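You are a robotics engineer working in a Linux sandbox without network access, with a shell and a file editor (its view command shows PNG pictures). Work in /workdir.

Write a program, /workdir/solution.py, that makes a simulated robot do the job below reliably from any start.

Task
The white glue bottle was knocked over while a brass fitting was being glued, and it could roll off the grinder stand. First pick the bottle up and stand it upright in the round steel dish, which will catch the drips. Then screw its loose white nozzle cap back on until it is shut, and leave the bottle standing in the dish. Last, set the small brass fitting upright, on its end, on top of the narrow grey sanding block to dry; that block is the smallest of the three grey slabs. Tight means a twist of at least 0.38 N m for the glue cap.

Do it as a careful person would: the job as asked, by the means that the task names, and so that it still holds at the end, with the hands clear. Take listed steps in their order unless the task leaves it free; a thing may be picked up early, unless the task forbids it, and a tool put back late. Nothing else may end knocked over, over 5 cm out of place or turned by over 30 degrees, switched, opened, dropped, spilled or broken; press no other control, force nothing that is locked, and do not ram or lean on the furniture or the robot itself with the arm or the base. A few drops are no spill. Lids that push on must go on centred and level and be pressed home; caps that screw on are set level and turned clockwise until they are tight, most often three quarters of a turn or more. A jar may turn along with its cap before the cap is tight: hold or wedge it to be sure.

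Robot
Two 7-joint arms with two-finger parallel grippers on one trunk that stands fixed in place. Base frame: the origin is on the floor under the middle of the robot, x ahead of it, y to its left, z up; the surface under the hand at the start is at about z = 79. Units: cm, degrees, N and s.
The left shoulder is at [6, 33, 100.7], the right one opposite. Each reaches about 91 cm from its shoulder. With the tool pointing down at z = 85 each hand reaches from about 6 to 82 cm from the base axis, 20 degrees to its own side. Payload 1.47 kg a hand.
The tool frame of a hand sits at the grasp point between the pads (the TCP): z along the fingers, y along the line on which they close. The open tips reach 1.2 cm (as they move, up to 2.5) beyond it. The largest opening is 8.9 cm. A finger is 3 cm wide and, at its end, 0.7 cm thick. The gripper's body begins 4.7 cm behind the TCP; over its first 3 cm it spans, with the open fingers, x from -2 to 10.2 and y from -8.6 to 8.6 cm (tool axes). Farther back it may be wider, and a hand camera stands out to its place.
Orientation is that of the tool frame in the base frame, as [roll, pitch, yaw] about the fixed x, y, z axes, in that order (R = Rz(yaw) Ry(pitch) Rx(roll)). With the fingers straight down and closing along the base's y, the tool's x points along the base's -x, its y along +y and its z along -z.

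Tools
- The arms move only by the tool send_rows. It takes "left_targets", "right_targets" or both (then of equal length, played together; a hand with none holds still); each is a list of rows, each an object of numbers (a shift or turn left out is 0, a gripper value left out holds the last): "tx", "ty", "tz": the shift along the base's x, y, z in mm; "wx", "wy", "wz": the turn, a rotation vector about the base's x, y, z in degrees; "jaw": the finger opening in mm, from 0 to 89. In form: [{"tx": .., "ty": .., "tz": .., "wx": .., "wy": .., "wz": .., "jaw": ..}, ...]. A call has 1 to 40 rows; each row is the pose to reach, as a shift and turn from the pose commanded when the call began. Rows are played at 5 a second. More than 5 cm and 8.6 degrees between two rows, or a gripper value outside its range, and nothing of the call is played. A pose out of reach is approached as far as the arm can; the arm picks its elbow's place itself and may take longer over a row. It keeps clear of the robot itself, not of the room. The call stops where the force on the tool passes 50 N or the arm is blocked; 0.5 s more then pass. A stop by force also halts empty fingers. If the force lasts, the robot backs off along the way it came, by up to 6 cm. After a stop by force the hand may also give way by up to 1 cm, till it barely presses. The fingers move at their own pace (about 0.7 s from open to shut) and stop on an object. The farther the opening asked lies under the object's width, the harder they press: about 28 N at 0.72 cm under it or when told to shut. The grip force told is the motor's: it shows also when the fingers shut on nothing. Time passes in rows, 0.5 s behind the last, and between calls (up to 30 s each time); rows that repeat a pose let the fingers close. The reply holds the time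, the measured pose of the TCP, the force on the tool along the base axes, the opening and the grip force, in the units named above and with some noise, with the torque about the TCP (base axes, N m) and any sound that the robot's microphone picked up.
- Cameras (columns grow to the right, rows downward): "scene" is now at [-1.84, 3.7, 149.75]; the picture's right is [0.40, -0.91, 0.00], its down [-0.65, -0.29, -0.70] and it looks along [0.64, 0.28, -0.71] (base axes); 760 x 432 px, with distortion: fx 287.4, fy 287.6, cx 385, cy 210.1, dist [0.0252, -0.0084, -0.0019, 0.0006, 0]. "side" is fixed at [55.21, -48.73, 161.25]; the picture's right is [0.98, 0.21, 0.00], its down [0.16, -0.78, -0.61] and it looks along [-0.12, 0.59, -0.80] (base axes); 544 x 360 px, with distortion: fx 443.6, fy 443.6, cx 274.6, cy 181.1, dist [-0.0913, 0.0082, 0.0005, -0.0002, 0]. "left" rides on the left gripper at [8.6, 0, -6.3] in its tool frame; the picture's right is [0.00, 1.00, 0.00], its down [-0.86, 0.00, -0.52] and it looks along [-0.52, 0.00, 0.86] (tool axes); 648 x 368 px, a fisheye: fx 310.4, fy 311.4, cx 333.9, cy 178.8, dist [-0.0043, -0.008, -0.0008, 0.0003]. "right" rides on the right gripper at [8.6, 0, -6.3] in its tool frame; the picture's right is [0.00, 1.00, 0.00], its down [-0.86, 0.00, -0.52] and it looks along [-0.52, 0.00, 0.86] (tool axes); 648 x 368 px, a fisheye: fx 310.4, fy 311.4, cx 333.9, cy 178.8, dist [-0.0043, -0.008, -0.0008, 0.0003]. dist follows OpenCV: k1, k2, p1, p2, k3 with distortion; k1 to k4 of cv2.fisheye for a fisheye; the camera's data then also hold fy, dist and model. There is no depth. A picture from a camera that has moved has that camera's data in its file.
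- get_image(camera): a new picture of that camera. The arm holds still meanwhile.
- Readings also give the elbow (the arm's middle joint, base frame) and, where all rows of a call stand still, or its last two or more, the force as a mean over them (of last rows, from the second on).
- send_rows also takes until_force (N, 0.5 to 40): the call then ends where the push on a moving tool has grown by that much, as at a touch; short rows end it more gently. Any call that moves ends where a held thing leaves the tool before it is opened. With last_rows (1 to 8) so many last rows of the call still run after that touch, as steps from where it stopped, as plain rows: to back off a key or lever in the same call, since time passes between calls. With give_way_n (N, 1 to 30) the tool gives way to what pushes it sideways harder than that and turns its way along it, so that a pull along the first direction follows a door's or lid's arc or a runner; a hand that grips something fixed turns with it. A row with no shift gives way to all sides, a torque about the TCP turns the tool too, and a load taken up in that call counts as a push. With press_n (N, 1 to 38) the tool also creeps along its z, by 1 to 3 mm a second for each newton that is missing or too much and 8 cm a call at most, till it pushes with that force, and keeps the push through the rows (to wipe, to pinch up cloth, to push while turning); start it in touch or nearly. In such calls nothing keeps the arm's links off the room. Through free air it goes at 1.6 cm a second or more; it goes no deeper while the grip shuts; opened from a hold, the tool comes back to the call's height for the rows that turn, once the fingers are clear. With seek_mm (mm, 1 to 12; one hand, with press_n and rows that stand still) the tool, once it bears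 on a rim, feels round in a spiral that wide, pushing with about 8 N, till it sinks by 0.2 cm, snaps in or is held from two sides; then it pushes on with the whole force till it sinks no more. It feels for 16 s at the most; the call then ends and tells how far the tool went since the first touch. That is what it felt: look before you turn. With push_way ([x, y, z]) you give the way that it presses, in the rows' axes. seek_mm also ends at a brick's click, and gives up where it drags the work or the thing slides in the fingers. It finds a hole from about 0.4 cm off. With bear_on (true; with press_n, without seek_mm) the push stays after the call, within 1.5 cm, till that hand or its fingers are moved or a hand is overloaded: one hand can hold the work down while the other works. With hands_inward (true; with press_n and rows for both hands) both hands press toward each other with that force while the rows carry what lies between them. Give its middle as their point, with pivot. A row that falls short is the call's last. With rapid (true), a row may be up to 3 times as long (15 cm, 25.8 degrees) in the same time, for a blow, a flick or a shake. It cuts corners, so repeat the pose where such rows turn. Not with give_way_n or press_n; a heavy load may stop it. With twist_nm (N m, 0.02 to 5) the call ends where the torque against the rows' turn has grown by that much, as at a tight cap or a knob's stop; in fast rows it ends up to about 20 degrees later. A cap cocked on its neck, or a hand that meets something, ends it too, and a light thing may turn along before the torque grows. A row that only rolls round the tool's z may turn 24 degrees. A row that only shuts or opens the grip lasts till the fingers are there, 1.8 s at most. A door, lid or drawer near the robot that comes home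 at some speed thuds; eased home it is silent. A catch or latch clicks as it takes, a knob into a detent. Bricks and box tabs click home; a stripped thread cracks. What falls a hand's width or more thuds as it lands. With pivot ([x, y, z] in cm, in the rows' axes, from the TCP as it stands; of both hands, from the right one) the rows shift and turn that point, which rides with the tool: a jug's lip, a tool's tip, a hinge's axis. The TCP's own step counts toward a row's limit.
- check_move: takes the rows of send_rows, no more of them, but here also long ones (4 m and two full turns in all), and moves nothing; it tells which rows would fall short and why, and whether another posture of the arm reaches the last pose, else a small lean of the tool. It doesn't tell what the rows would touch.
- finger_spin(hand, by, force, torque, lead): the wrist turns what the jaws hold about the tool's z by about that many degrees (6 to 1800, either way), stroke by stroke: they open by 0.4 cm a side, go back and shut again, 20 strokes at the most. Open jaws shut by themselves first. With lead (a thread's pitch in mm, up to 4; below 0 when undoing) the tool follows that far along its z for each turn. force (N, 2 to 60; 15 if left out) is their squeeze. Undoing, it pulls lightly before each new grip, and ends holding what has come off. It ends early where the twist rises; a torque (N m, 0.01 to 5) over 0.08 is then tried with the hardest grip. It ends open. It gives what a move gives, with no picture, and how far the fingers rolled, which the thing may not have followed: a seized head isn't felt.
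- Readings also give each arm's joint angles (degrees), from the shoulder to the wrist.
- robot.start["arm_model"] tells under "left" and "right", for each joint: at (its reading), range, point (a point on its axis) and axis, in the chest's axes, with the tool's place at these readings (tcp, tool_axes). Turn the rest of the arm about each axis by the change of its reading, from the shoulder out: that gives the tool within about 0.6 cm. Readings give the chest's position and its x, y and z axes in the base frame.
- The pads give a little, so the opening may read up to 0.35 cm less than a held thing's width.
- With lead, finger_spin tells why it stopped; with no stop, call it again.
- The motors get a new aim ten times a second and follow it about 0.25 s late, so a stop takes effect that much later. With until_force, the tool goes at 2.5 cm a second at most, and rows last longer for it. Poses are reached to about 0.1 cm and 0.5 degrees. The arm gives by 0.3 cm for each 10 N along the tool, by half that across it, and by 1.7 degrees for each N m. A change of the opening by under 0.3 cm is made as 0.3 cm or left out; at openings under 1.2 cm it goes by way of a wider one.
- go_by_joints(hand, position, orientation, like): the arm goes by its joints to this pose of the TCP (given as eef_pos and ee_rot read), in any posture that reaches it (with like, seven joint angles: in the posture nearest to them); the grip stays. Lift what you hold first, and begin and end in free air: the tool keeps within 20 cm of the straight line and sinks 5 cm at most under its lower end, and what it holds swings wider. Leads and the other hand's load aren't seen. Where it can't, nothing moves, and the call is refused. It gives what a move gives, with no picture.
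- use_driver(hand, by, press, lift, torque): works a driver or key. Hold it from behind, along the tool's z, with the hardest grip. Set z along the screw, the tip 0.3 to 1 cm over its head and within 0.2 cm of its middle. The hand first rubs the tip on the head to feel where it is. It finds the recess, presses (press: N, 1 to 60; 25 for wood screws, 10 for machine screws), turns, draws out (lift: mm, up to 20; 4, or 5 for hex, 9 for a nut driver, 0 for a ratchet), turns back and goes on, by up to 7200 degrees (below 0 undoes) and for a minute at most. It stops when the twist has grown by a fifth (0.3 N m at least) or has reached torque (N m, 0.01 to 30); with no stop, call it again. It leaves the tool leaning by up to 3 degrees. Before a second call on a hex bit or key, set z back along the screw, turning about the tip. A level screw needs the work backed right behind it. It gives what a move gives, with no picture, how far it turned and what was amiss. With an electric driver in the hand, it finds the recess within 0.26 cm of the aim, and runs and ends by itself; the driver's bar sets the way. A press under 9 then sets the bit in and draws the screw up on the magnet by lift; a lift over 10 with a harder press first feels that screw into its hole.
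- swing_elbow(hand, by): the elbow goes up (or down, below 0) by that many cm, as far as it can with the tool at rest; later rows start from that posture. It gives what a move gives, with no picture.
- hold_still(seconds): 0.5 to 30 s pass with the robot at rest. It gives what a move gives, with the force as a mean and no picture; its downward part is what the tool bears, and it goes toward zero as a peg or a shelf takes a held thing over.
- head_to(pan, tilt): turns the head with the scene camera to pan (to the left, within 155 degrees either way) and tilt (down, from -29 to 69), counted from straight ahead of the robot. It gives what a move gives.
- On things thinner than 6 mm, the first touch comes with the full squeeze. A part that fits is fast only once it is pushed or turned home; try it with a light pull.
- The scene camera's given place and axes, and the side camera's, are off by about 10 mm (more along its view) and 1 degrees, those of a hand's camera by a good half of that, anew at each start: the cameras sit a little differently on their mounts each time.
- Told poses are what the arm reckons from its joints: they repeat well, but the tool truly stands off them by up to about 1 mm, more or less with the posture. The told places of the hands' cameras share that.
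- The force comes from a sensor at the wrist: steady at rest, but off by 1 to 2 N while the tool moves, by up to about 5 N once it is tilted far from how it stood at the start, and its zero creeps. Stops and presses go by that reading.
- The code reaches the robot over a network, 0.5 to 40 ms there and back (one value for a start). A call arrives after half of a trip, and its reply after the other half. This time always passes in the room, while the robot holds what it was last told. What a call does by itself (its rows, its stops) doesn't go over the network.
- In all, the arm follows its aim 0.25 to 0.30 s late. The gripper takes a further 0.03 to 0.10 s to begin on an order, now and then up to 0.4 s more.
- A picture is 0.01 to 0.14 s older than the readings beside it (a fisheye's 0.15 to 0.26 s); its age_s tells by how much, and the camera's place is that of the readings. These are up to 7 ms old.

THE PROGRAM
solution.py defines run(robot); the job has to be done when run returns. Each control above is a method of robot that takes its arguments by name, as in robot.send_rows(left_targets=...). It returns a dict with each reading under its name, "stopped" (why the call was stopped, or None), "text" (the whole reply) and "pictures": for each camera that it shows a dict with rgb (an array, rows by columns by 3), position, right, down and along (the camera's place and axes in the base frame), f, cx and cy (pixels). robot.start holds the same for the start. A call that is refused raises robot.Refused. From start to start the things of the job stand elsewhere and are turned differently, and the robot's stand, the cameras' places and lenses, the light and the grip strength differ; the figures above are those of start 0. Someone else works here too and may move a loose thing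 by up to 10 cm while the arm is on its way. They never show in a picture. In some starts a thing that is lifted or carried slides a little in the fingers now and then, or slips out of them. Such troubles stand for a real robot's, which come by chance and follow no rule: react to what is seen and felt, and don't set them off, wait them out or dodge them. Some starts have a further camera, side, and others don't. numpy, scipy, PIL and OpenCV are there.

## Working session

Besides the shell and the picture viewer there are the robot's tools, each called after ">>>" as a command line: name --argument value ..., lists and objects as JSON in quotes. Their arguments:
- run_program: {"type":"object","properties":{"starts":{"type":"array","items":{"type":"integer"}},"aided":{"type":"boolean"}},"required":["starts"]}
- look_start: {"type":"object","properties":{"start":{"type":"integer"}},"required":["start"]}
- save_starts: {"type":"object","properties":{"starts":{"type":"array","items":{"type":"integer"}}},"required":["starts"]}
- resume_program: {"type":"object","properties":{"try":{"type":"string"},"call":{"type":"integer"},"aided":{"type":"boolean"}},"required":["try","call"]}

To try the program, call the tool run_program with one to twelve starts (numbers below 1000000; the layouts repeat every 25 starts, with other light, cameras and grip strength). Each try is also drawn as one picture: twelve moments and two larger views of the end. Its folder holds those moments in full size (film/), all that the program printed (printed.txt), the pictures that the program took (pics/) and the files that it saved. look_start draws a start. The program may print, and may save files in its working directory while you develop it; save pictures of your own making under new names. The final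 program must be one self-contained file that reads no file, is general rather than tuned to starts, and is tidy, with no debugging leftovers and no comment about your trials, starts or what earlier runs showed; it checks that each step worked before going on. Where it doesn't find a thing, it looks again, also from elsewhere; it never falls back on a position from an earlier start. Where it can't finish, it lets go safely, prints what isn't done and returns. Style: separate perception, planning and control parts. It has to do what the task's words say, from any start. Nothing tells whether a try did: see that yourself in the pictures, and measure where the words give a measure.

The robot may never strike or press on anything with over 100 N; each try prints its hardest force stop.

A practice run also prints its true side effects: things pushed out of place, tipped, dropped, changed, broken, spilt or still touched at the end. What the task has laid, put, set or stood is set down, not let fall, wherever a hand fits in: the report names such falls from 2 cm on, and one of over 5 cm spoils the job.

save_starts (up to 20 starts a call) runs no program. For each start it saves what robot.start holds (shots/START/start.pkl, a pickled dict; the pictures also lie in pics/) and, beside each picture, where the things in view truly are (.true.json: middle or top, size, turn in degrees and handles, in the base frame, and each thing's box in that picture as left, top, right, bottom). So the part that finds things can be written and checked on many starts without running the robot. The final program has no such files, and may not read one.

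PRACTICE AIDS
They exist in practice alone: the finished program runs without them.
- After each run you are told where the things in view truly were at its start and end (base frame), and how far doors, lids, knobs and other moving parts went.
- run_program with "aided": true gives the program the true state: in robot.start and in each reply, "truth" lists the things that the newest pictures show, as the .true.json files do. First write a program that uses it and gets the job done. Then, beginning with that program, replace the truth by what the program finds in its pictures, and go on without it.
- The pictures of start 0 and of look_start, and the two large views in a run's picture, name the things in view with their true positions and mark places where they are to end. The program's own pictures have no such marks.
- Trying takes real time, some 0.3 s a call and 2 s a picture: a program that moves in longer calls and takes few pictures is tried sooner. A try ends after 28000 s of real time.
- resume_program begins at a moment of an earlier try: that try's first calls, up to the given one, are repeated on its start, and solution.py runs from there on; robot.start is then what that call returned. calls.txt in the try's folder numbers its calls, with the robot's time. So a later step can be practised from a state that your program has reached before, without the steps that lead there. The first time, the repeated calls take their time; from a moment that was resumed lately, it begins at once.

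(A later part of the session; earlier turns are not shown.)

```bash
cd /workdir && cat src/2a_views.py src/2b_find.py
```

```text
# ======================================================================================
# Perception: cameras, the relief of the bench, and finding the things
# ======================================================================================

class View:
    """One picture of a hand camera, with the means to go between pixels and places."""

    def __init__(self, hand, picture, tool, opening, mount, other_arm):
        axes = np.array([picture[name] for name in ("right", "down", "along")]).T
        self.hand = hand
        self.tool = tool
        self.other_arm = other_arm
        self.told = Pose(picture["position"], Rotation.from_matrix(axes).as_matrix())
        self.focal = np.array([picture["f"], picture["fy"]])
        self.centre = np.array([picture["cx"], picture["cy"]])
        self.lens = np.r_[picture["dist"][::-1], 1.0]
        self.rgb = np.ascontiguousarray(picture["rgb"], np.uint8)
        self.smooth = cv2.GaussianBlur(self.rgb.astype(np.float32), (0, 0), 0.7)
        self.remount(mount)
        self.clear = (length(self.pixels() - self.centre) < 1.02 * self.focal[0]).astype(np.uint8)
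        self.hide_fingers(opening)

    def remount(self, mount):
        """Correct the told camera pose by `mount`: a turn and a shift in the camera's own axes."""
        self.pose = self.told @ Pose(mount[3:], rotation(mount[:3]))

    def pixels(self):
        return np.indices(self.rgb.shape[:2])[::-1].transpose(1, 2, 0)

    def project(self, points):
        local = (points - self.pose.p) @ self.pose.R
        radius = length(local[..., :2]) + 1e-9
        angle = np.arctan2(radius, local[..., 2])
        bent = angle * np.polyval(self.lens, np.minimum(angle, 1.3) ** 2)
        return local[..., :2] * (bent / radius)[..., None] * self.focal + self.centre

    def own_rays(self, pixels):
        """Directions of pixels in the camera's own axes."""
        offset = (pixels - self.centre) / self.focal
        angle = bent = length(offset)
        for _ in range(5):
            angle = bent / np.polyval(self.lens, angle ** 2)
        return np.concatenate([unit(offset) * np.sin(angle)[..., None], np.cos(angle)[..., None]], -1)

    def sees(self, points):
        """Which of the points fall on the unhidden part of the picture."""
        column, row = np.moveaxis(np.rint(self.project(points)).astype(int), -1, 0)
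        rows, columns = self.clear.shape
        inside = (row >= 0) & (row < rows) & (column >= 0) & (column < columns)
        return inside & (self.clear[row * inside, column * inside] > 0)

    def hide_fingers(self, opening):
        tip = finger_reach(opening)
        for side in (-1, 1):
            for inner, outer, far, near in ((-0.1, 1.3, 0.2, -3), (-0.1, 1.8, -2.2, -6), (-0.7, 2.6, -4.6, -8)):
                across = side * (opening / 2 + np.array([inner, outer]))
                box = self.tool(list(itertools.product((-1.7, 1.7), across, (tip + far, tip + near))))
                cv2.fillConvexPoly(self.clear, cv2.convexHull(np.rint(self.project(box)).astype(np.int32)), 0)


def sample(image, pixels, mode=cv2.INTER_LINEAR):
    return cv2.remap(image, pixels.astype(np.float32), None, mode)


def calibrate(views):
    """The mount error of one camera: features must meet in space, most of them on the table."""
    sift = cv2.SIFT_create(contrastThreshold=0.015)
    features = []
    for view in views:
        mask = cv2.erode(view.clear, np.ones((11, 11), np.uint8))
        points, marks = sift.detectAndCompute(cv2.cvtColor(view.rgb, cv2.COLOR_RGB2GRAY), mask)
        if len(points) > 20:
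            features.append((view, view.own_rays(np.array([point.pt for point in points]) - 0.25), marks))
    matches = []
    for (a, rays_a, marks_a), (b, rays_b, marks_b) in itertools.combinations(features, 2):
        pairs = np.array([(best.queryIdx, best.trainIdx) for best, second
                          in cv2.BFMatcher().knnMatch(marks_a, marks_b, 2) if best.distance < 0.7 * second.distance])
        if len(pairs) > 8 and length(a.told.p - b.told.p) > 3:
            matches.append((a, rays_a[pairs[:, 0]], b, rays_b[pairs[:, 1]]))

    def misfit(mount, table_weight):
        for view in views:
            view.remount(mount)
        terms = [0.7 * mount]
        for a, rays_a, b, rays_b in matches:
            rays_a, rays_b = rays_a @ a.pose.R.T, rays_b @ b.pose.R.T
            plane_a, plane_b = (np.cross(b.pose.p - a.pose.p, rays) for rays in (rays_a, rays_b))
            across = np.cross(rays_a, rays_b)
            distance = (plane_b * across).sum(1) / (across ** 2).sum(1)
            terms += [a.focal[0] * (plane_a * rays_b).sum(1) / np.hypot(length(plane_a), length(plane_b)),
                      table_weight * (a.pose.p[2] + distance * rays_a[:, 2] - TABLE_Z)]
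        return np.concatenate(terms)

    mount = np.zeros(6)
    for scale, table_weight in ((3.0, 0), (1.0, 0), (0.4, 2)):
        mount = least_squares(misfit, mount, args=(table_weight,), loss="cauchy", f_scale=scale, max_nfev=40).x
    for view in views:
        view.remount(mount)
    return mount


def stereo_ranges(view, partner, rays):
    """The distance along each of the view's rays, by matching within the planes that hold both cameras."""
    per_radian, disparities = 300, 160
    base = partner.pose.p - view.pose.p
    normal = unit(np.cross(view.pose.axis, base))
    axes = np.array([unit(base), normal, np.cross(unit(base), normal)])
    local = rays @ axes.T
    along, around = np.arcsin(local[..., 0].clip(-1, 1)), np.arctan2(local[..., 1], local[..., 2])
    origin = np.array([along.min() - disparities / per_radian, around.min()])
    a, b = np.meshgrid(np.arange(origin[0], along.max(), 1 / per_radian),
                       np.arange(origin[1], around.max(), 1 / per_radian))
    directions = np.dstack([np.sin(a), np.cos(a) * np.sin(b), np.cos(a) * np.cos(b)]) @ axes
    images, clear = [], []
    for each in (view, partner):
        pixels = each.project(each.pose.p + directions)
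        images.append(sample((255 * (each.smooth / 255) ** 0.7).astype(np.uint8), pixels))
        clear.append(sample(each.clear, pixels, cv2.INTER_NEAREST) > 0)
    matcher = cv2.StereoSGBM_create(0, disparities, 3, P1=150, P2=1200, disp12MaxDiff=1, uniquenessRatio=10,
                                    speckleWindowSize=120, speckleRange=2, preFilterCap=31,
                                    mode=cv2.STEREO_SGBM_MODE_HH4)
    shift = matcher.compute(*images).astype(np.float32) / 16
    source = (np.arange(shift.shape[1]) - shift).clip(0, shift.shape[1] - 1).astype(int)
    shift[~clear[0] | ~np.take_along_axis(clear[1], source, 1)] = 0
    parallax = sample(shift, (np.dstack([along, around]) - origin) * per_radian, cv2.INTER_NEAREST) / per_radian
    return np.where(parallax > 0.01, length(base) * np.cos(along - parallax) / np.sin(parallax.clip(0.01)), np.nan)


class Grid:
    """Square cells over a level rectangle."""

    def __init__(self, low, high, step):
        self.low, self.step = np.array(low, float), step
        self.shape = tuple(np.rint((np.array(high) - self.low) / step).astype(int) + 1)
        self.xy = self.low + step * np.indices(self.shape).transpose(1, 2, 0)

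    def points(self, z):
        return np.dstack([self.xy, np.broadcast_to(z, self.shape)])

    def cells(self, points):
        cells = np.rint((points[..., :2] - self.low) / self.step).astype(int).clip(0, np.array(self.shape) - 1)
        return cells[..., 0], cells[..., 1]


BENCH = Grid((24, -66), (100, 60), 0.5)
WORK_AREA = Grid((24, -50), (88, 46), 0.25)


def measure_relief(views):
    """The height of the topmost surface over each cell of BENCH; NaN where nothing was seen."""
    def remoteness(a, b):
        apart = length(a.pose.p - b.pose.p)
        return apart + 15 * length(a.pose.axis - b.pose.axis) + 100 * (apart < 3)

    scans, cloud = [], []
    for view in views:
        rays = view.own_rays(view.pixels()) @ view.pose.R.T
        for partner in sorted(views, key=lambda other: remoteness(view, other))[:2]:
            if remoteness(view, partner) < 20:
                ranges = stereo_ranges(view, partner, rays).astype(np.float32)
                scans.append((view, ranges))
                points = (view.pose.p + rays * ranges[..., None])[::2, ::2].reshape(-1, 3)
                cloud.append(points[((points > [*BENCH.low, TABLE_Z - 1]) & (points < [*BENCH.xy[-1, -1], 130])).all(1)])
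    cloud = np.concatenate(cloud)
    cloud = cloud[np.unique(np.floor(cloud / 0.4) @ [1, 1e3, 1e6], return_index=True)[1]]
    support, conflict = np.zeros((2, len(cloud)))
    for view, ranges in scans:
        seen = view.sees(cloud)
        column, row = np.rint(view.project(cloud[seen])).astype(int).T
        beyond = ranges[row, column] - length(cloud[seen] - view.pose.p)
        support[seen] += np.abs(beyond) < 0.6
        conflict[seen] += beyond > 1.5
    cloud = cloud[(support >= 3) & (support > conflict)]
    relief = np.full(BENCH.shape, np.nan)
    np.fmax.at(relief, BENCH.cells(cloud), cloud[:, 2])
    return relief


def without(relief, surface):
    """The relief with the thing that has these surface points taken out of it."""
    footprint = np.zeros(BENCH.shape, np.uint8)
    cv2.fillConvexPoly(footprint, cv2.convexHull(np.int32(BENCH.cells(surface))[::-1].T.copy()), 1)
    near = ndimage.distance_transform_edt(footprint == 0) * BENCH.step < 1.6
    return np.where(near & ~(relief > surface[:, 2].max() + 1.6), TABLE_Z, relief)


def tidied(relief):
    """The relief with unseen cells filled from their neighbours, and without stray specks."""
    nearest_seen = ndimage.distance_transform_edt(np.isnan(relief), return_distances=False, return_indices=True)
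    relief = relief[tuple(nearest_seen)]
    relief = np.minimum(relief, ndimage.rank_filter(relief, -4, size=5))
    return np.where(relief < TABLE_Z + 6, ndimage.grey_opening(relief, 4), relief)


@dataclass
class Sighting:
    """A fitted pose, and how well the pictures bear it out (about 0.3 by chance, 1 at best)."""
    pose: Pose
    merit: float


def scan_edges(shape, pose, views, frame, reach, hidden):
    """Edge strength across the projected outline, every half pixel up to `reach` pixels to each side;
    by how many pixels each outline point moves for a shift or turn about the axes of `frame`;
    and the number of outline points, seen or not."""
    offsets = np.arange(-reach - 0.5, reach + 0.75, 0.5)[:, None]
    strengths, gains, total = [np.zeros((0, len(offsets) - 2))], [np.zeros((0, 6))], 0
    for view in views:
        eye = pose.inverse()(view.pose.p)
        points, directions = shape.outline(eye, max(0.04 * shape.radius, length(eye - shape.middle) / 70))
        points, directions = pose(points), directions @ pose.R.T
        seen = view.sees(points) & ~hidden(view, points)
        if not seen.any():
            continue
        total += len(points)
        points, directions = points[seen], directions[seen]
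        pixels = view.project(points)
        slopes = np.stack([100 * (view.project(points + 0.01 * axis) - pixels) for axis in (X, Y, Z)], -1)
        along = unit(np.einsum("nij,nj->ni", slopes, directions))
        across = along[:, ::-1] * [1, -1]
        lines = sum(sample(view.smooth, (pixels + step * along)[:, None] + offsets * across[:, None])
                    for step in (-1.5, 0, 1.5)) / 3
        strengths.append(length(lines[:, 2:] - lines[:, :-2]) / (lines.mean((1, 2))[:, None] + 30))
        pull = np.einsum("ni,nij->nj", across, slopes)
        gains.append(np.c_[pull @ frame, np.radians(np.cross(points - pose(shape.middle), pull)) @ frame])
    return np.vstack(strengths), np.vstack(gains), total


def fit_outline(shape, guess, views, doubt, hidden, frame=np.eye(3)):
    """Fit the shape's outline to the edges in the views.
    `doubt` says how far the guess may be off: three shifts and three turns, in the axes of `frame`."""
    doubt = np.array(doubt, float)

    def moved(change):
        shift, turn = frame @ (change * doubt)[:3], frame @ (change * doubt)[3:]
        return guess.turned(turn, guess(shape.middle)).shifted(shift)

    change, trials = np.zeros(6), np.random.default_rng(0).normal(size=(700, 6))
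    trials[0] = 0
    for spread, blur, reach in ((1.0, 4.0, 40), (0.35, 2.0, 16), (0.12, 1.0, 8)):
        strength, gain, _ = scan_edges(shape, moved(change), views, frame, reach, hidden)
        if len(gain) < 12:
            return Sighting(guess, 0.0)
        evidence = ndimage.gaussian_filter1d(strength / (strength + 0.08), 2 * blur, axis=1)
        index = np.rint(2 * (reach + (spread * trials * doubt) @ gain.T)).astype(int).clip(0, 4 * reach)
        change = change + spread * trials[evidence[np.arange(len(gain)), index].sum(1).argmax()]

    for window in (2.5, 1.5, 1.0, 1.0):
        strength, gain, total = scan_edges(shape, moved(change), views, frame, 6, hidden)
        if len(gain) < 12:
            return Sighting(guess, 0.0)
        left, level, right = strength[:, :-2], strength[:, 1:-1], strength[:, 2:]
        offsets = np.arange(-5.5, 5.75, 0.5) + 0.25 * (right - left) / (2 * level - left - right).clip(1e-6)
        weights = ((level >= left) & (level > right)) * level / (level + 0.08) / (1 + (offsets / window) ** 2) ** 2
        best = (np.arange(len(gain)), weights.argmax(1))
        weight, miss, gain = weights[best], offsets[best].clip(-6, 6), gain * doubt
        change = change + np.linalg.solve(gain.T * weight @ gain + np.eye(6), gain.T @ (weight * miss) - change)
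    hits = (np.abs(miss) < 1.2) & (level[best] > 0.03) & (level[best] >= 0.7 * strength[:, 7:-7].max(1))
    return Sighting(moved(change), hits.sum() / max(len(hits), 0.3 * total))


def bore_shows(pose, views):
    """Whether the fitting's dark bore is seen where its upper end should be."""
    ring = np.array([heading(yaw) for yaw in range(0, 360, 30)])
    points = pose(FITTING.shape.height * Z + np.array([0.25 * ring, 0.85 * ring]))
    tones = [np.median(sample(view.smooth, view.project(points))[..., 0], 1) for view in views if view.sees(points[0, 0])]
    return bool(tones) and np.median([bore / (rim + 1) for bore, rim in tones]) < 0.6


def fit_resting(thing, guess, views, hidden, doubt=0.5):
    """Fit a thing that lies or stands on a level support, in the views nearest to it."""
    centre = thing.centre(guess)
    views = sorted((view for view in views if view.sees(guess(thing.shape.surface)).any()),
                   key=lambda view: length(view.pose.p - centre))[:20 if thing is BLOCK else 6]
    yaw_doubt = 50 / thing.shape.radius if guess.tilt > 45 or thing is BLOCK else 0
    return fit_outline(thing.shape, guess, views, doubt * np.array([1, 1, 0.6 if thing is BLOCK else 0.06, 0, 0, yaw_doubt]), hidden)


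def refits(thing, pose, views, hidden):
    """Sightings of a thing at its last pose, and near it."""
    return [fit_resting(thing, pose, views, hidden, doubt) for doubt in (0.12, 0.5)]


def fit_held(thing, tool, pose, views, hidden):
    """Sightings of a thing that was at `pose` in the fingers and may since have slid or turned between them."""
    turn = min(14, 60 / thing.shape.height)
    for slide in itertools.product((0, -1, 1), repeat=3):
        guess = pose.turned(slide[1] * turn * Y, 1.5 * Z).shifted([0.7 * slide[0], 0, 0.7 * slide[2]])
        sighting = fit_outline(thing.shape, tool @ guess, views, (0.3, 0.08, 0.3, 1, turn / 3, 1), hidden, tool.R)
        fitted = tool.inverse() @ sighting.pose
        change = length(thing.centre(fitted) - thing.centre(pose)) + angle_between(fitted.axis, pose.axis) / turn
        yield Sighting(fitted, sighting.merit - 0.04 * change)


def top_view(thing, views, grid, z):
    """How strongly each cell at height `z` looks like the thing, in nearly all views that see it."""
    layers, points = [], grid.points(z)
    for view in views:
        tones = np.log(view.smooth + 8)
        if thing.colour:
            cue = tones @ np.array(thing.colour, np.float32)
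        else:
            cue = cv2.morphologyEx(tones[..., 2], cv2.MORPH_GRADIENT, np.ones((3, 3))).clip(0, 0.8)
        cue -= np.median(cue[view.clear > 0])
        layers.append(np.where(view.sees(points), sample(cue, view.project(points)), np.inf))
    count = np.isfinite(layers).sum(0)
    lowest = np.take_along_axis(np.sort(layers, 0), (count // 4)[None], 0)[0]
    return np.where(count > 0, lowest, 0).astype(np.float32)


def contrast_map(picture, step, section):
    """How far the cells under `section` stand out from those round it, on its weaker sides."""
    gap = ndimage.distance_transform_edt(~ndimage.binary_fill_holes(section)) * step
    rows, columns = np.indices(section.shape) - len(section) // 2
    sector = np.floor(np.arctan2(rows, columns) / (2 * np.pi) * 6) % 6
    contrasts = []
    for k in range(6):
        inside, around = (mask & (sector == k) for mask in (section, (gap > 0.5) & (gap < 1.5)))
        contrasts.append(cv2.filter2D(picture, -1, inside / max(inside.sum(), 1) - around / around.sum()))
    return np.sort(contrasts, 0)[:4].mean(0)


def propose(thing, rest, picture, grid, allowed):
    """The cells and yaws at which a top view looks most like the thing at this rest, with their contrasts."""
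    tilt, level = rest
    half = grid.step * np.ceil((max(thing.shape.radius, thing.shape.height / 2) * 1.15 + 1.5) / grid.step)
    patch = Grid((-half, -half), (half, half), grid.step).points(level)
    yaws = np.arange(0, 360, 10 if half > 6 else 30) if tilt or thing is BLOCK else [0]
    sections = [thing.shape.distance(thing.resting(tilt, yaw, np.zeros(3)).inverse()(patch)) < 0.05 for yaw in yaws]
    contrast = np.array([contrast_map(picture, grid.step, section) for section in sections])
    best = np.where(allowed, contrast.max(0), 0)
    peaks = np.argwhere((best == ndimage.maximum_filter(best, int(half / grid.step))) & (best > 0.5 * thing.contrast))
    peaks = sorted(map(tuple, peaks), key=lambda cell: -best[cell])[:4]
    return [(cell, yaws[contrast[(..., *cell)].argmax()], best[cell]) for cell in peaks]


def search_round(thing, views, grid, support, allowed, hidden, relief=None):
    """Sightings of a round thing, in any of its rests, on a support at the given height.
    A relief that still holds the thing helps to make it stand out."""
    for tilt, level in thing.rests:
        picture = top_view(thing, views, grid, support + level)
        if relief is not None:
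            picture += np.float32(thing.contrast) * (relief[BENCH.cells(grid.xy)] > support + level)
        for cell, yaw, contrast in propose(thing, (tilt, level), picture, grid, allowed):
            for turn in (0, 180) if tilt else (0,):
                sighting = fit_resting(thing, thing.resting(tilt, yaw + turn, np.r_[grid.xy[cell], support]), views, hidden)
                if thing is FITTING and not tilt:
                    sighting.merit *= 1.3 if bore_shows(sighting.pose, views) else 0.5
                yield Sighting(sighting.pose, sighting.merit * min(1, contrast / thing.contrast))


def search_block(views, relief, hidden):
    """Sightings of the block, as a grey plateau of its size in the relief."""
    height = ndimage.median_filter(np.nan_to_num(relief, nan=TABLE_Z), 3)
    raised = (height > TABLE_Z + BLOCK.shape.height - 1) & (height < TABLE_Z + 3 * BLOCK.shape.height)
    picture = top_view(BLOCK, views, BENCH, height) - np.float32(0.3) * ~raised
    underside = ndimage.median_filter(height, 9) - BLOCK.shape.height - 0.4
    for cell, yaw, _ in propose(BLOCK, BLOCK.rests[0], picture, BENCH, raised):
        yield fit_resting(BLOCK, BLOCK.resting(0, yaw, np.r_[BENCH.xy[cell], underside[cell]]), views, hidden)


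def best_of(sightings, least=0.5):
    """The pose of the best sighting, or None if even that is doubtful."""
    best = max(sightings, key=lambda sighting: sighting.merit, default=None)
    return best.pose if best and best.merit >= least else None
```

```bash
cd /workdir && cat src/2c_scene.py src/4_control.py dev/tail.py
```

```text
class Scene:
    """What is known of the bench: the poses of the things, and the relief of everything else."""

    FIELD_HEIGHT = 50

    def __init__(self):
        self.poses = {}
        self.table = np.zeros(BENCH.shape, bool)   # cells that are well within the table top
        self.set_relief(np.where(BENCH.xy[..., 0] < 56, TABLE_Z + 22, TABLE_Z + 34))   # until the bench is seen

    def set_relief(self, relief):
        self.relief = np.where(relief > TABLE_Z + 1.3, relief - 0.3, 0)
        solid = self.relief[..., None] >= TABLE_Z + np.arange(0, self.FIELD_HEIGHT, BENCH.step)
        self.field = np.full(solid.shape, self.FIELD_HEIGHT, np.float32)
        if solid.any():
            self.field[:] = ndimage.distance_transform_edt(~solid) * BENCH.step

    def distance_to_things(self, points, ignore=()):
        distance = np.full(points.shape[:-1], float(self.FIELD_HEIGHT))
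        for thing, pose in self.poses.items():
            if thing not in ignore:
                distance = np.minimum(distance, thing.shape.distance(pose.inverse()(points)))
        return distance

    def distance(self, points, ignore=()):
        """How far points lie from everything on the table but the things in `ignore` (below 0: inside)."""
        cells = (points - [*BENCH.low, TABLE_Z]) / BENCH.step
        distance = ndimage.map_coordinates(self.field, np.moveaxis(cells, -1, 0), order=1, mode="nearest")
        distance = np.minimum(distance, points[..., 2] - self.relief[BENCH.cells(points)])
        return np.minimum(distance, self.distance_to_things(points, ignore))

    def distance_to_supports(self, points):
        """How far points lie from the table and the block."""
        others = [thing for thing in self.poses if thing is not BLOCK]
        return np.minimum(points[..., 2] - TABLE_Z, self.distance_to_things(points, others))

    def hides(self, thing, points, eye, other_arm, distance=None):
        """Which points of the thing something else, or the other arm, hides from the eye."""
        sight = points + np.geomspace(0.03, 0.95, 36)[:, None, None] * (eye - points)
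        return np.minimum((distance or self.distance)(sight, (thing,)), sphere_distance(sight, other_arm)).min(0) < 0

    def hider(self, thing, distance=None):
        return lambda view, points: self.hides(thing, points, view.pose.p, view.other_arm, distance)

    def dish_floor(self):
        return self.poses[DISH](DISH_FLOOR * Z)

    def block_top(self):
        return self.poses[BLOCK](BLOCK.shape.height * Z)

    def neck(self):
        """The pose of a cap that sits on the bottle's neck."""
        return self.poses[BOTTLE] @ Pose(BOTTLE.shape.height * Z)

    def supports(self, thing, grid):
        """The heights at which the thing may rest, each with the cells where it may."""
        free = self.relief[BENCH.cells(grid.xy)] < TABLE_Z + thing.shape.height + 4
        if thing in (CAP, FITTING) and BOTTLE in self.poses:
            free &= BOTTLE.shape.distance(self.poses[BOTTLE].inverse()(grid.points(TABLE_Z + 3.6))) > 0
        in_dish = thing is not DISH and DISH in self.poses and length(grid.xy - self.dish_floor()[:2]) < 5.0
        yield TABLE_Z, free & np.logical_not(in_dish)
        if np.any(in_dish):
            yield self.dish_floor()[2], free & in_dish
        elif thing is BOTTLE:
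            yield TABLE_Z + DISH_FLOOR, free & (self.relief[BENCH.cells(grid.xy)] > TABLE_Z + 14)
        if thing is FITTING and BLOCK in self.poses:
            top = self.block_top()[2]
            yield top, BLOCK.shape.distance(self.poses[BLOCK].inverse()(grid.points(top))) < 0.1

    def sightings(self, thing, views, grid, hidden, relief=None):
        for support, allowed in self.supports(thing, grid):
            if allowed.any():
                yield from search_round(thing, views, grid, support, allowed, hidden, relief)
        if thing is CAP and BOTTLE in self.poses and self.poses[BOTTLE].tilt < 10:
            yield fit_outline(CAP.shape, self.neck(), views, (0.3, 0.3, 0.3, 0, 0, 0), hidden)
        if thing is DISH and BOTTLE in self.poses and self.poses[BOTTLE].tilt < 10:
            yield fit_resting(DISH, Pose([*self.poses[BOTTLE].p[:2], TABLE_Z]), views, hidden)

    def survey(self, views):
        """Find all things anew, and take the rest of the relief as fixed."""
        relief, earlier, self.poses = measure_relief(views), self.poses, {}
        level = ndimage.binary_opening(np.abs(relief - TABLE_Z) < 0.7)
        self.table = ndimage.binary_erosion(ndimage.binary_closing(level, iterations=10), iterations=7)
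        for thing in (BLOCK, BOTTLE, DISH, CAP, FITTING):
            self.relief, hidden = tidied(relief), self.hider(thing, self.distance_to_things)
            found = (search_block(views, relief, hidden) if thing is BLOCK else
                     self.sightings(thing, views, WORK_AREA, hidden, self.relief if thing is BOTTLE else None))
            pose = best_of([*found, *(refits(thing, earlier[thing], views, hidden) if thing in earlier else ())])
            if pose:
                self.poses[thing] = pose
                relief = without(relief, pose(thing.shape.surface))
        self.set_relief(tidied(relief))

    def is_still_there(self, thing, view):
        pose = best_of(refits(thing, self.poses[thing], [view], self.hider(thing)), least=0.4)
        return pose is not None and thing.is_near(pose, self.poses[thing])

    def find_again(self, thing, view):
        """Update the thing's pose from a new view, also if it was moved. Tells whether it was seen."""
        last, hidden = self.poses[thing], self.hider(thing)
        pose = best_of(refits(thing, last, [view], hidden), least=0.55)
        if pose is None and thing is not BLOCK:
            around = Grid(thing.centre(last)[:2] - 20, thing.centre(last)[:2] + 20, 0.25)
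            pose = best_of(self.sightings(thing, [view], around, hidden))
        if pose:
            self.poses[thing] = pose
        return pose is not None

    def bottle_stands_in_dish(self):
        if BOTTLE not in self.poses or DISH not in self.poses:
            return False
        return self.poses[BOTTLE].tilt < 5 and length(self.poses[BOTTLE].p - self.dish_floor()) < 1.7

    def cap_is_on_neck(self):
        return CAP in self.poses and BOTTLE in self.poses and length(self.poses[CAP].p - self.neck().p) < 1.0

    def fitting_stands_on_block(self):
        if FITTING not in self.poses or BLOCK not in self.poses:
            return False
        on_top = self.poses[BLOCK].inverse()(self.poses[FITTING].p) - BLOCK.shape.height * Z
        return self.poses[FITTING].tilt < 10 and (np.abs(on_top) < [8.0, 2.7, 1.2]).all()


# ======================================================================================
# Control: the robot's calls and readings
# ======================================================================================

class Rig:
    """The robot with its latest readings, and what its hands hold."""

    ROWS_PER_CALL = 26
    SQUEEZE = 1.15

    def __init__(self, robot):
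        self.robot, self.readings = robot, dict(robot.start)
        self.grips = dict.fromkeys(SIDE)

    def call(self, control, **arguments):
        """Use a control; gives the reason why it stopped early, or None."""
        try:
            reply = getattr(self.robot, control)(**arguments)
        except self.robot.Refused as refusal:
            raise Setback(f"the robot refused {control}: {refusal}") from refusal
        self.readings.update(reply)
        return reply.get("stopped")

    def tool(self, hand):
        axes = Rotation.from_euler("xyz", self.readings[f"{hand}_ee_rot"], degrees=True).as_matrix()
        return Pose(self.readings[f"{hand}_eef_pos"], axes)

    def opening(self, hand):
        return self.readings[f"{hand}_width"]

    def stance(self, hand):
        joints = np.array(self.readings[f"{hand}_joint angles"])
        return Stance(hand, self.tool(hand), self.opening(hand), self.grips[hand], joints)

    def picture(self, hand):
        self.call("hold_still", seconds=0.5)
        self.check_grips()
        self.call("get_image", camera=hand)
        return self.readings["pictures"][hand]

    def lift_force(self, hand):
        """The upward force on the tool at rest."""
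        self.call("hold_still", seconds=0.6)
        return self.readings.get(f"{hand}_mean force", self.readings[f"{hand}_ft_force"])[2]

    def twist(self, hand):
        """The torque on the tool about the vertical."""
        return self.readings[f"{hand}_moment"][2]

    def check_grips(self):
        for hand, grip in self.grips.items():
            if grip and not 0.3 - self.SQUEEZE < self.opening(hand) - grip.thing.width < 0.9:
                self.grips[hand] = None
                raise Setback(f"the {grip.thing.name} is not in the {hand} hand")

    def rows(self, hand, tools):
        start = self.tool(hand)
        steps = [np.r_[10 * (tool.p - start.p), rotation_vector(tool.R @ start.R.T)] for tool in tools]
        return {f"{hand}_targets": [dict(zip(("tx", "ty", "tz", "wx", "wy", "wz"), step.tolist())) for step in steps]}

    def follow(self, hand, tools, **options):
        """Send the hand through the tool poses; gives the reason why it stopped early, or None."""
        for first in range(0, len(tools), self.ROWS_PER_CALL):
            if first and not self.is_at(hand, tools[first - 1]):
                return "it fell short"
            stopped = self.call("send_rows", **self.rows(hand, tools[first:first + self.ROWS_PER_CALL]), **options)
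            self.check_grips()
            if stopped:
                return stopped
        return None

    def is_at(self, hand, goal):
        tool = self.tool(hand)
        return length(tool.p - goal.p) < 1.0 and length(rotation_vector(tool.R @ goal.R.T)) < 2.0

    def move(self, hand, tools, **options):
        """Like `follow`, for a move that has to get to its end."""
        stopped = self.follow(hand, tools, **options)
        if stopped or not self.is_at(hand, tools[-1]):
            raise Setback(f"the {hand} hand did not get through its move: {stopped or 'it fell short'}")

    def slide_to(self, hand, goal, step=2.5, **options):
        self.move(hand, straight(self.tool(hand), goal, step), **options)

    def lower_to_touch(self, hand, depth, force):
        """Go down slowly; tells whether something was met within `depth`."""
        tool = self.tool(hand)
        return bool(self.follow(hand, straight(tool, tool.shifted(-depth * Z), step=0.12), until_force=force))

    def turn(self, hand, about, angle, step, **options):
        """Turn clockwise about the vertical through a point; gives the reason for an early stop, or None."""
        tool, count = self.tool(hand), int(np.ceil(abs(angle) / step))
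        return self.follow(hand, [tool.turned(-angle * (k + 1) / count * Z, about) for k in range(count)], **options)

    def take_posture(self, stance):
        """Go to a stance nearby by the joints; tells whether the robot agreed to."""
        angles = Rotation.from_matrix(stance.tool.R).as_euler("xyz", degrees=True)
        try:
            stopped = self.call("go_by_joints", hand=stance.hand, position=stance.tool.p.tolist(),
                                orientation=angles.tolist(), like=stance.joints.tolist())
        except Setback:
            return False
        self.check_grips()
        if stopped:
            raise Setback(f"the {stance.hand} hand did not get through its move: {stopped}")
        return True

    def set_opening(self, hand, opening):
        self.grips[hand] = None
        if abs(self.opening(hand) - opening) > 0.2:
            self.call("send_rows", **{f"{hand}_targets": [{"jaw": 10 * opening}]})

    def grip(self, hand, thing, pose):
        self.set_opening(hand, thing.width - self.SQUEEZE)
        self.grips[hand] = Grip.on(thing, pose, self.tool(hand))
        self.check_grips()




# ---- dev hooks ----
import pickle as _pk, time as _tm, traceback as _tb
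np.set_printoptions(precision=2, suppress=True, linewidth=200)
_N={BOTTLE:'wood glue bottle',CAP:'glue cap',FITTING:'brass fitting',DISH:'steel parts dish',BLOCK:'grey sanding block'}
_J=[None]; _log=open('log.txt','w'); _n=[0]
def L(*a): print(f"{_J[0].rig.readings['t']:.0f}s c{_n[0]}",*a,file=_log,flush=True)
def _truth(th):
    for t in _J[0].rig.readings.get('truth') or []:
        if t['name']==_N[th]: return t
def _err(th,pose):
    t=_truth(th)
    if not t: return f"at {th.centre(pose)} tilt {pose.tilt:.0f}"
    return f"err {th.centre(pose)-t['centre']} tilt {pose.tilt:.1f}/{t['tilt']} true {t['centre']}"
def _wrap(cls,name,after):
    f=getattr(cls,name)
    def g(*a,**k):
        t=_tm.time(); r=f(*a,**k); after(r,_tm.time()-t,*a,**k); return r
    setattr(cls,name,g)
def _call(r,dt,rig,control,**k):
    _n[0]+=1
    if r: L('stop',r[:13],r[r.find(':')+2:][:28],[ (h,rig.readings[h+'_eef_pos'],rig.readings[h+'_ft_force']) for h in SIDE if h+'_targets' in k])
_wrap(Rig,'call',_call)
_merits=[]
_bo=best_of
def best_of(s,least=0.5):
    s=list(s); _merits[:]=sorted([round(float(x.merit),2) for x in s])[::-1][:3]; return _bo(s,least)
def _c(t):
    sw=swing(-Z,t.axis); return f"{t.p.round(1)} yaw{bearing((rotation(-sw)@t.R@TOOL_DOWN)[:,0]):.0f} lean{length(sw)*-np.sign(t.R[2,0]):.0f}"
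def _look(v,dt,job,hand):
    r=job.rig.readings; v.truth=r.get('truth'); st={k:x for k,x in r.items() if k not in('pictures','text')}
    _pk.dump((hand,r['pictures'][hand],st,job.mounts.get(hand),v.other_arm,{t.name:(p.p,p.R) for t,p in job.scene.poses.items()}),open(f'v{_n[0]:03d}.pkl','wb'))
_wrap(Job,'look',_look)
def _sv(r,dt,s,v):
    L(f'survey {dt:.0f}s',*[f"{t.name[-4:]} {t.centre(p).round(1)} {p.tilt:.0f}" for t,p in s.poses.items()])
    T={x['name']:x for w in v for x in getattr(w,'truth',None) or []}
    for t in _N:
        x=T.get(_N[t]); p=s.poses.get(t)
        if x and (not p or length(t.centre(p)-x['centre'])>0.6): L('MISSED',t.name,x['centre'],x['tilt'])
    _pk.dump(({k.name:(p.p,p.R) for k,p in s.poses.items()},s.relief),open('scene.pkl','wb'))
    _pk.dump((_J[0].mounts,{k.name:(p.p,p.R) for k,p in s.poses.items()},s.relief),open(f'scene{_n[0]:03d}.pkl','wb'))
_wrap(Scene,'survey',_sv)
_wrap(Scene,'find_again',lambda r,dt,s,th,v:L('find',th.name,v.hand,r,_merits,_err(th,s.poses[th])))
def _mg(r,dt,j,h,v):
    g=j.rig.grips[h]; L('grip',g.thing.name,_merits,g.pose.p,g.pose.axis,j.rig.opening(h),j.rig.readings[h+'_finger_force'],_err(g.thing,j.rig.tool(h)@g.pose))
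_wrap(Job,'measure_grip',_mg)
def _tr(r,dt,j,g):
    q=j.rig.stance(g.hand).joints
    if not r or np.abs(q-g.joints).max()>6 or j.scene.poses and np.abs(g.joints-REST_JOINTS).max()>1 and j.rig.opening(g.hand)>1:
        L(f'travel {g.hand} {_c(g.tool)} {dt:.0f}s',r,q.round().astype(int),'off',round(np.abs(q-g.joints).max()))
_wrap(Job,'travel',_tr)
_rc=Rig.call
def _call2(rig,control,**k):
    try: return _rc(rig,control,**k)
    except Setback as e: L(e); raise
Rig.call=_call2
_wrap(Scene,'is_still_there',lambda r,dt,s,th,v:L('still',th.name,r,_merits,_err(th,s.poses[th])))
def _state(j):
    _pk.dump(dict(mounts=j.mounts,poses={k.name:(p.p,p.R) for k,p in j.scene.poses.items()},relief=j.scene.relief,table=j.scene.table,tight=j.cap_is_tight,
                  readings={k:x for k,x in j.rig.readings.items() if k!='pictures'}),open(f'state{_n[0]:03d}.pkl','wb'))
def _step(name):
    f=getattr(Job,name)
    def g(j): _state(j); L('STEP',name); return f(j)
    setattr(Job,name,g)
for _x in ('stand_bottle','close_bottle','stand_fitting'): _step(_x)
def _aim(r,dt,j,h,first):
    t=_truth(BOTTLE); L('aim',_merits,(r@j.rig.grips[h].pose).p,t and t['centre'])
_wrap(Job,'aim_cap',_aim)
_wrap(Job,'thread_holds',lambda r,dt,j,h,f:L('holds',r,f,j.rig.readings.get(h+'_mean force')))
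_wrap(Job,'grip_cap_anew',lambda r,dt,j,h,f:L('regrip',j.rig.tool(h).p,j.rig.readings[h+'_ft_force'],j.rig.opening(h)))
_tw=[]
_wrap(Rig,'twist',lambda r,dt,rig,h:_tw.append(r))
_wrap(Job,'screw_home',lambda r,dt,*a:L('twists',np.array(_tw[-14:])))
_print=print
def print(*a,**k):
    _print(*a,**k)
    if 'file' not in k: L(*a)
_pu=Job.pick_up
def _pick(j,th,plan):
    h=_pu(j,th,plan)
    if th.name.split()[-1] in DROP:
        DROP.remove(th.name.split()[-1]); t=j.rig.tool(h); d=np.random.default_rng(int(1000*abs(t.p[0])))
        up=t.shifted(-3*X if th is FITTING else (X+7*Y-Z)*(th is CAP)); j.rig.slide_to(h,up); st=j.rig.stance(h)
        for k in range(200):
            goal=up.turned((d.uniform(62,80)-k/6)*heading(d.uniform(0,360))*(th is not BOTTLE),up.p); tools=straight(up,goal); oa=j.other_arm(h)
            end,cl=j.planner.trace(st,tools,oa)
            if end and min(cl.min(),j.planner.hand_clearance(st,tools,(),oa).min())>2: break
        j.rig.follow(h,tools)
        for jaw in (th.width+1.5,th.width-1.15): j.rig.call('send_rows',**{h+'_targets':[{'jaw':10*jaw}]})
        L('DROPPED',th.name); j.rig.check_grips()
    return h
Job.pick_up=_pick
for _x in ('stand_up','move_on_table'): _wrap(Job,_x,lambda r,dt,j,th,*a,_x=_x:L('AFTER',_x,th.name,_err(th,j.scene.poses[th])))
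def run(robot):
    t=_tm.time(); Job.ATTEMPTS=ATTEMPTS
    if RESUME:
        st=_pk.load(open(f'/workdir/runs/{RESUME[0]}/state{int(RESUME[1]):03d}.pkl','rb')); _n[0]=int(RESUME[1])
        class R:
            start={**st['readings'],**robot.start}
            start.update({k:st['readings'][k] for k in('arm_model',)})
            def __getattr__(s,k): return getattr(robot,k)
        j=_J[0]=Job(R()); j.mounts=st['mounts']; j.cap_is_tight=st['tight']; j.scene.table=st.get('table',j.scene.table)
        j.scene.set_relief(st['relief']+0.3); j.scene.poses={t:Pose(*st['poses'][t.name]) for t in _N if t.name in st['poses']}
        def once(shift): del j.survey
        j.survey=once; j.clear_the_bench=lambda:None
    else: _J[0]=Job(robot)
    try: _J[0].run()
    except Exception: L(_tb.format_exc()); raise
    L('end, real',round(_tm.time()-t))
```

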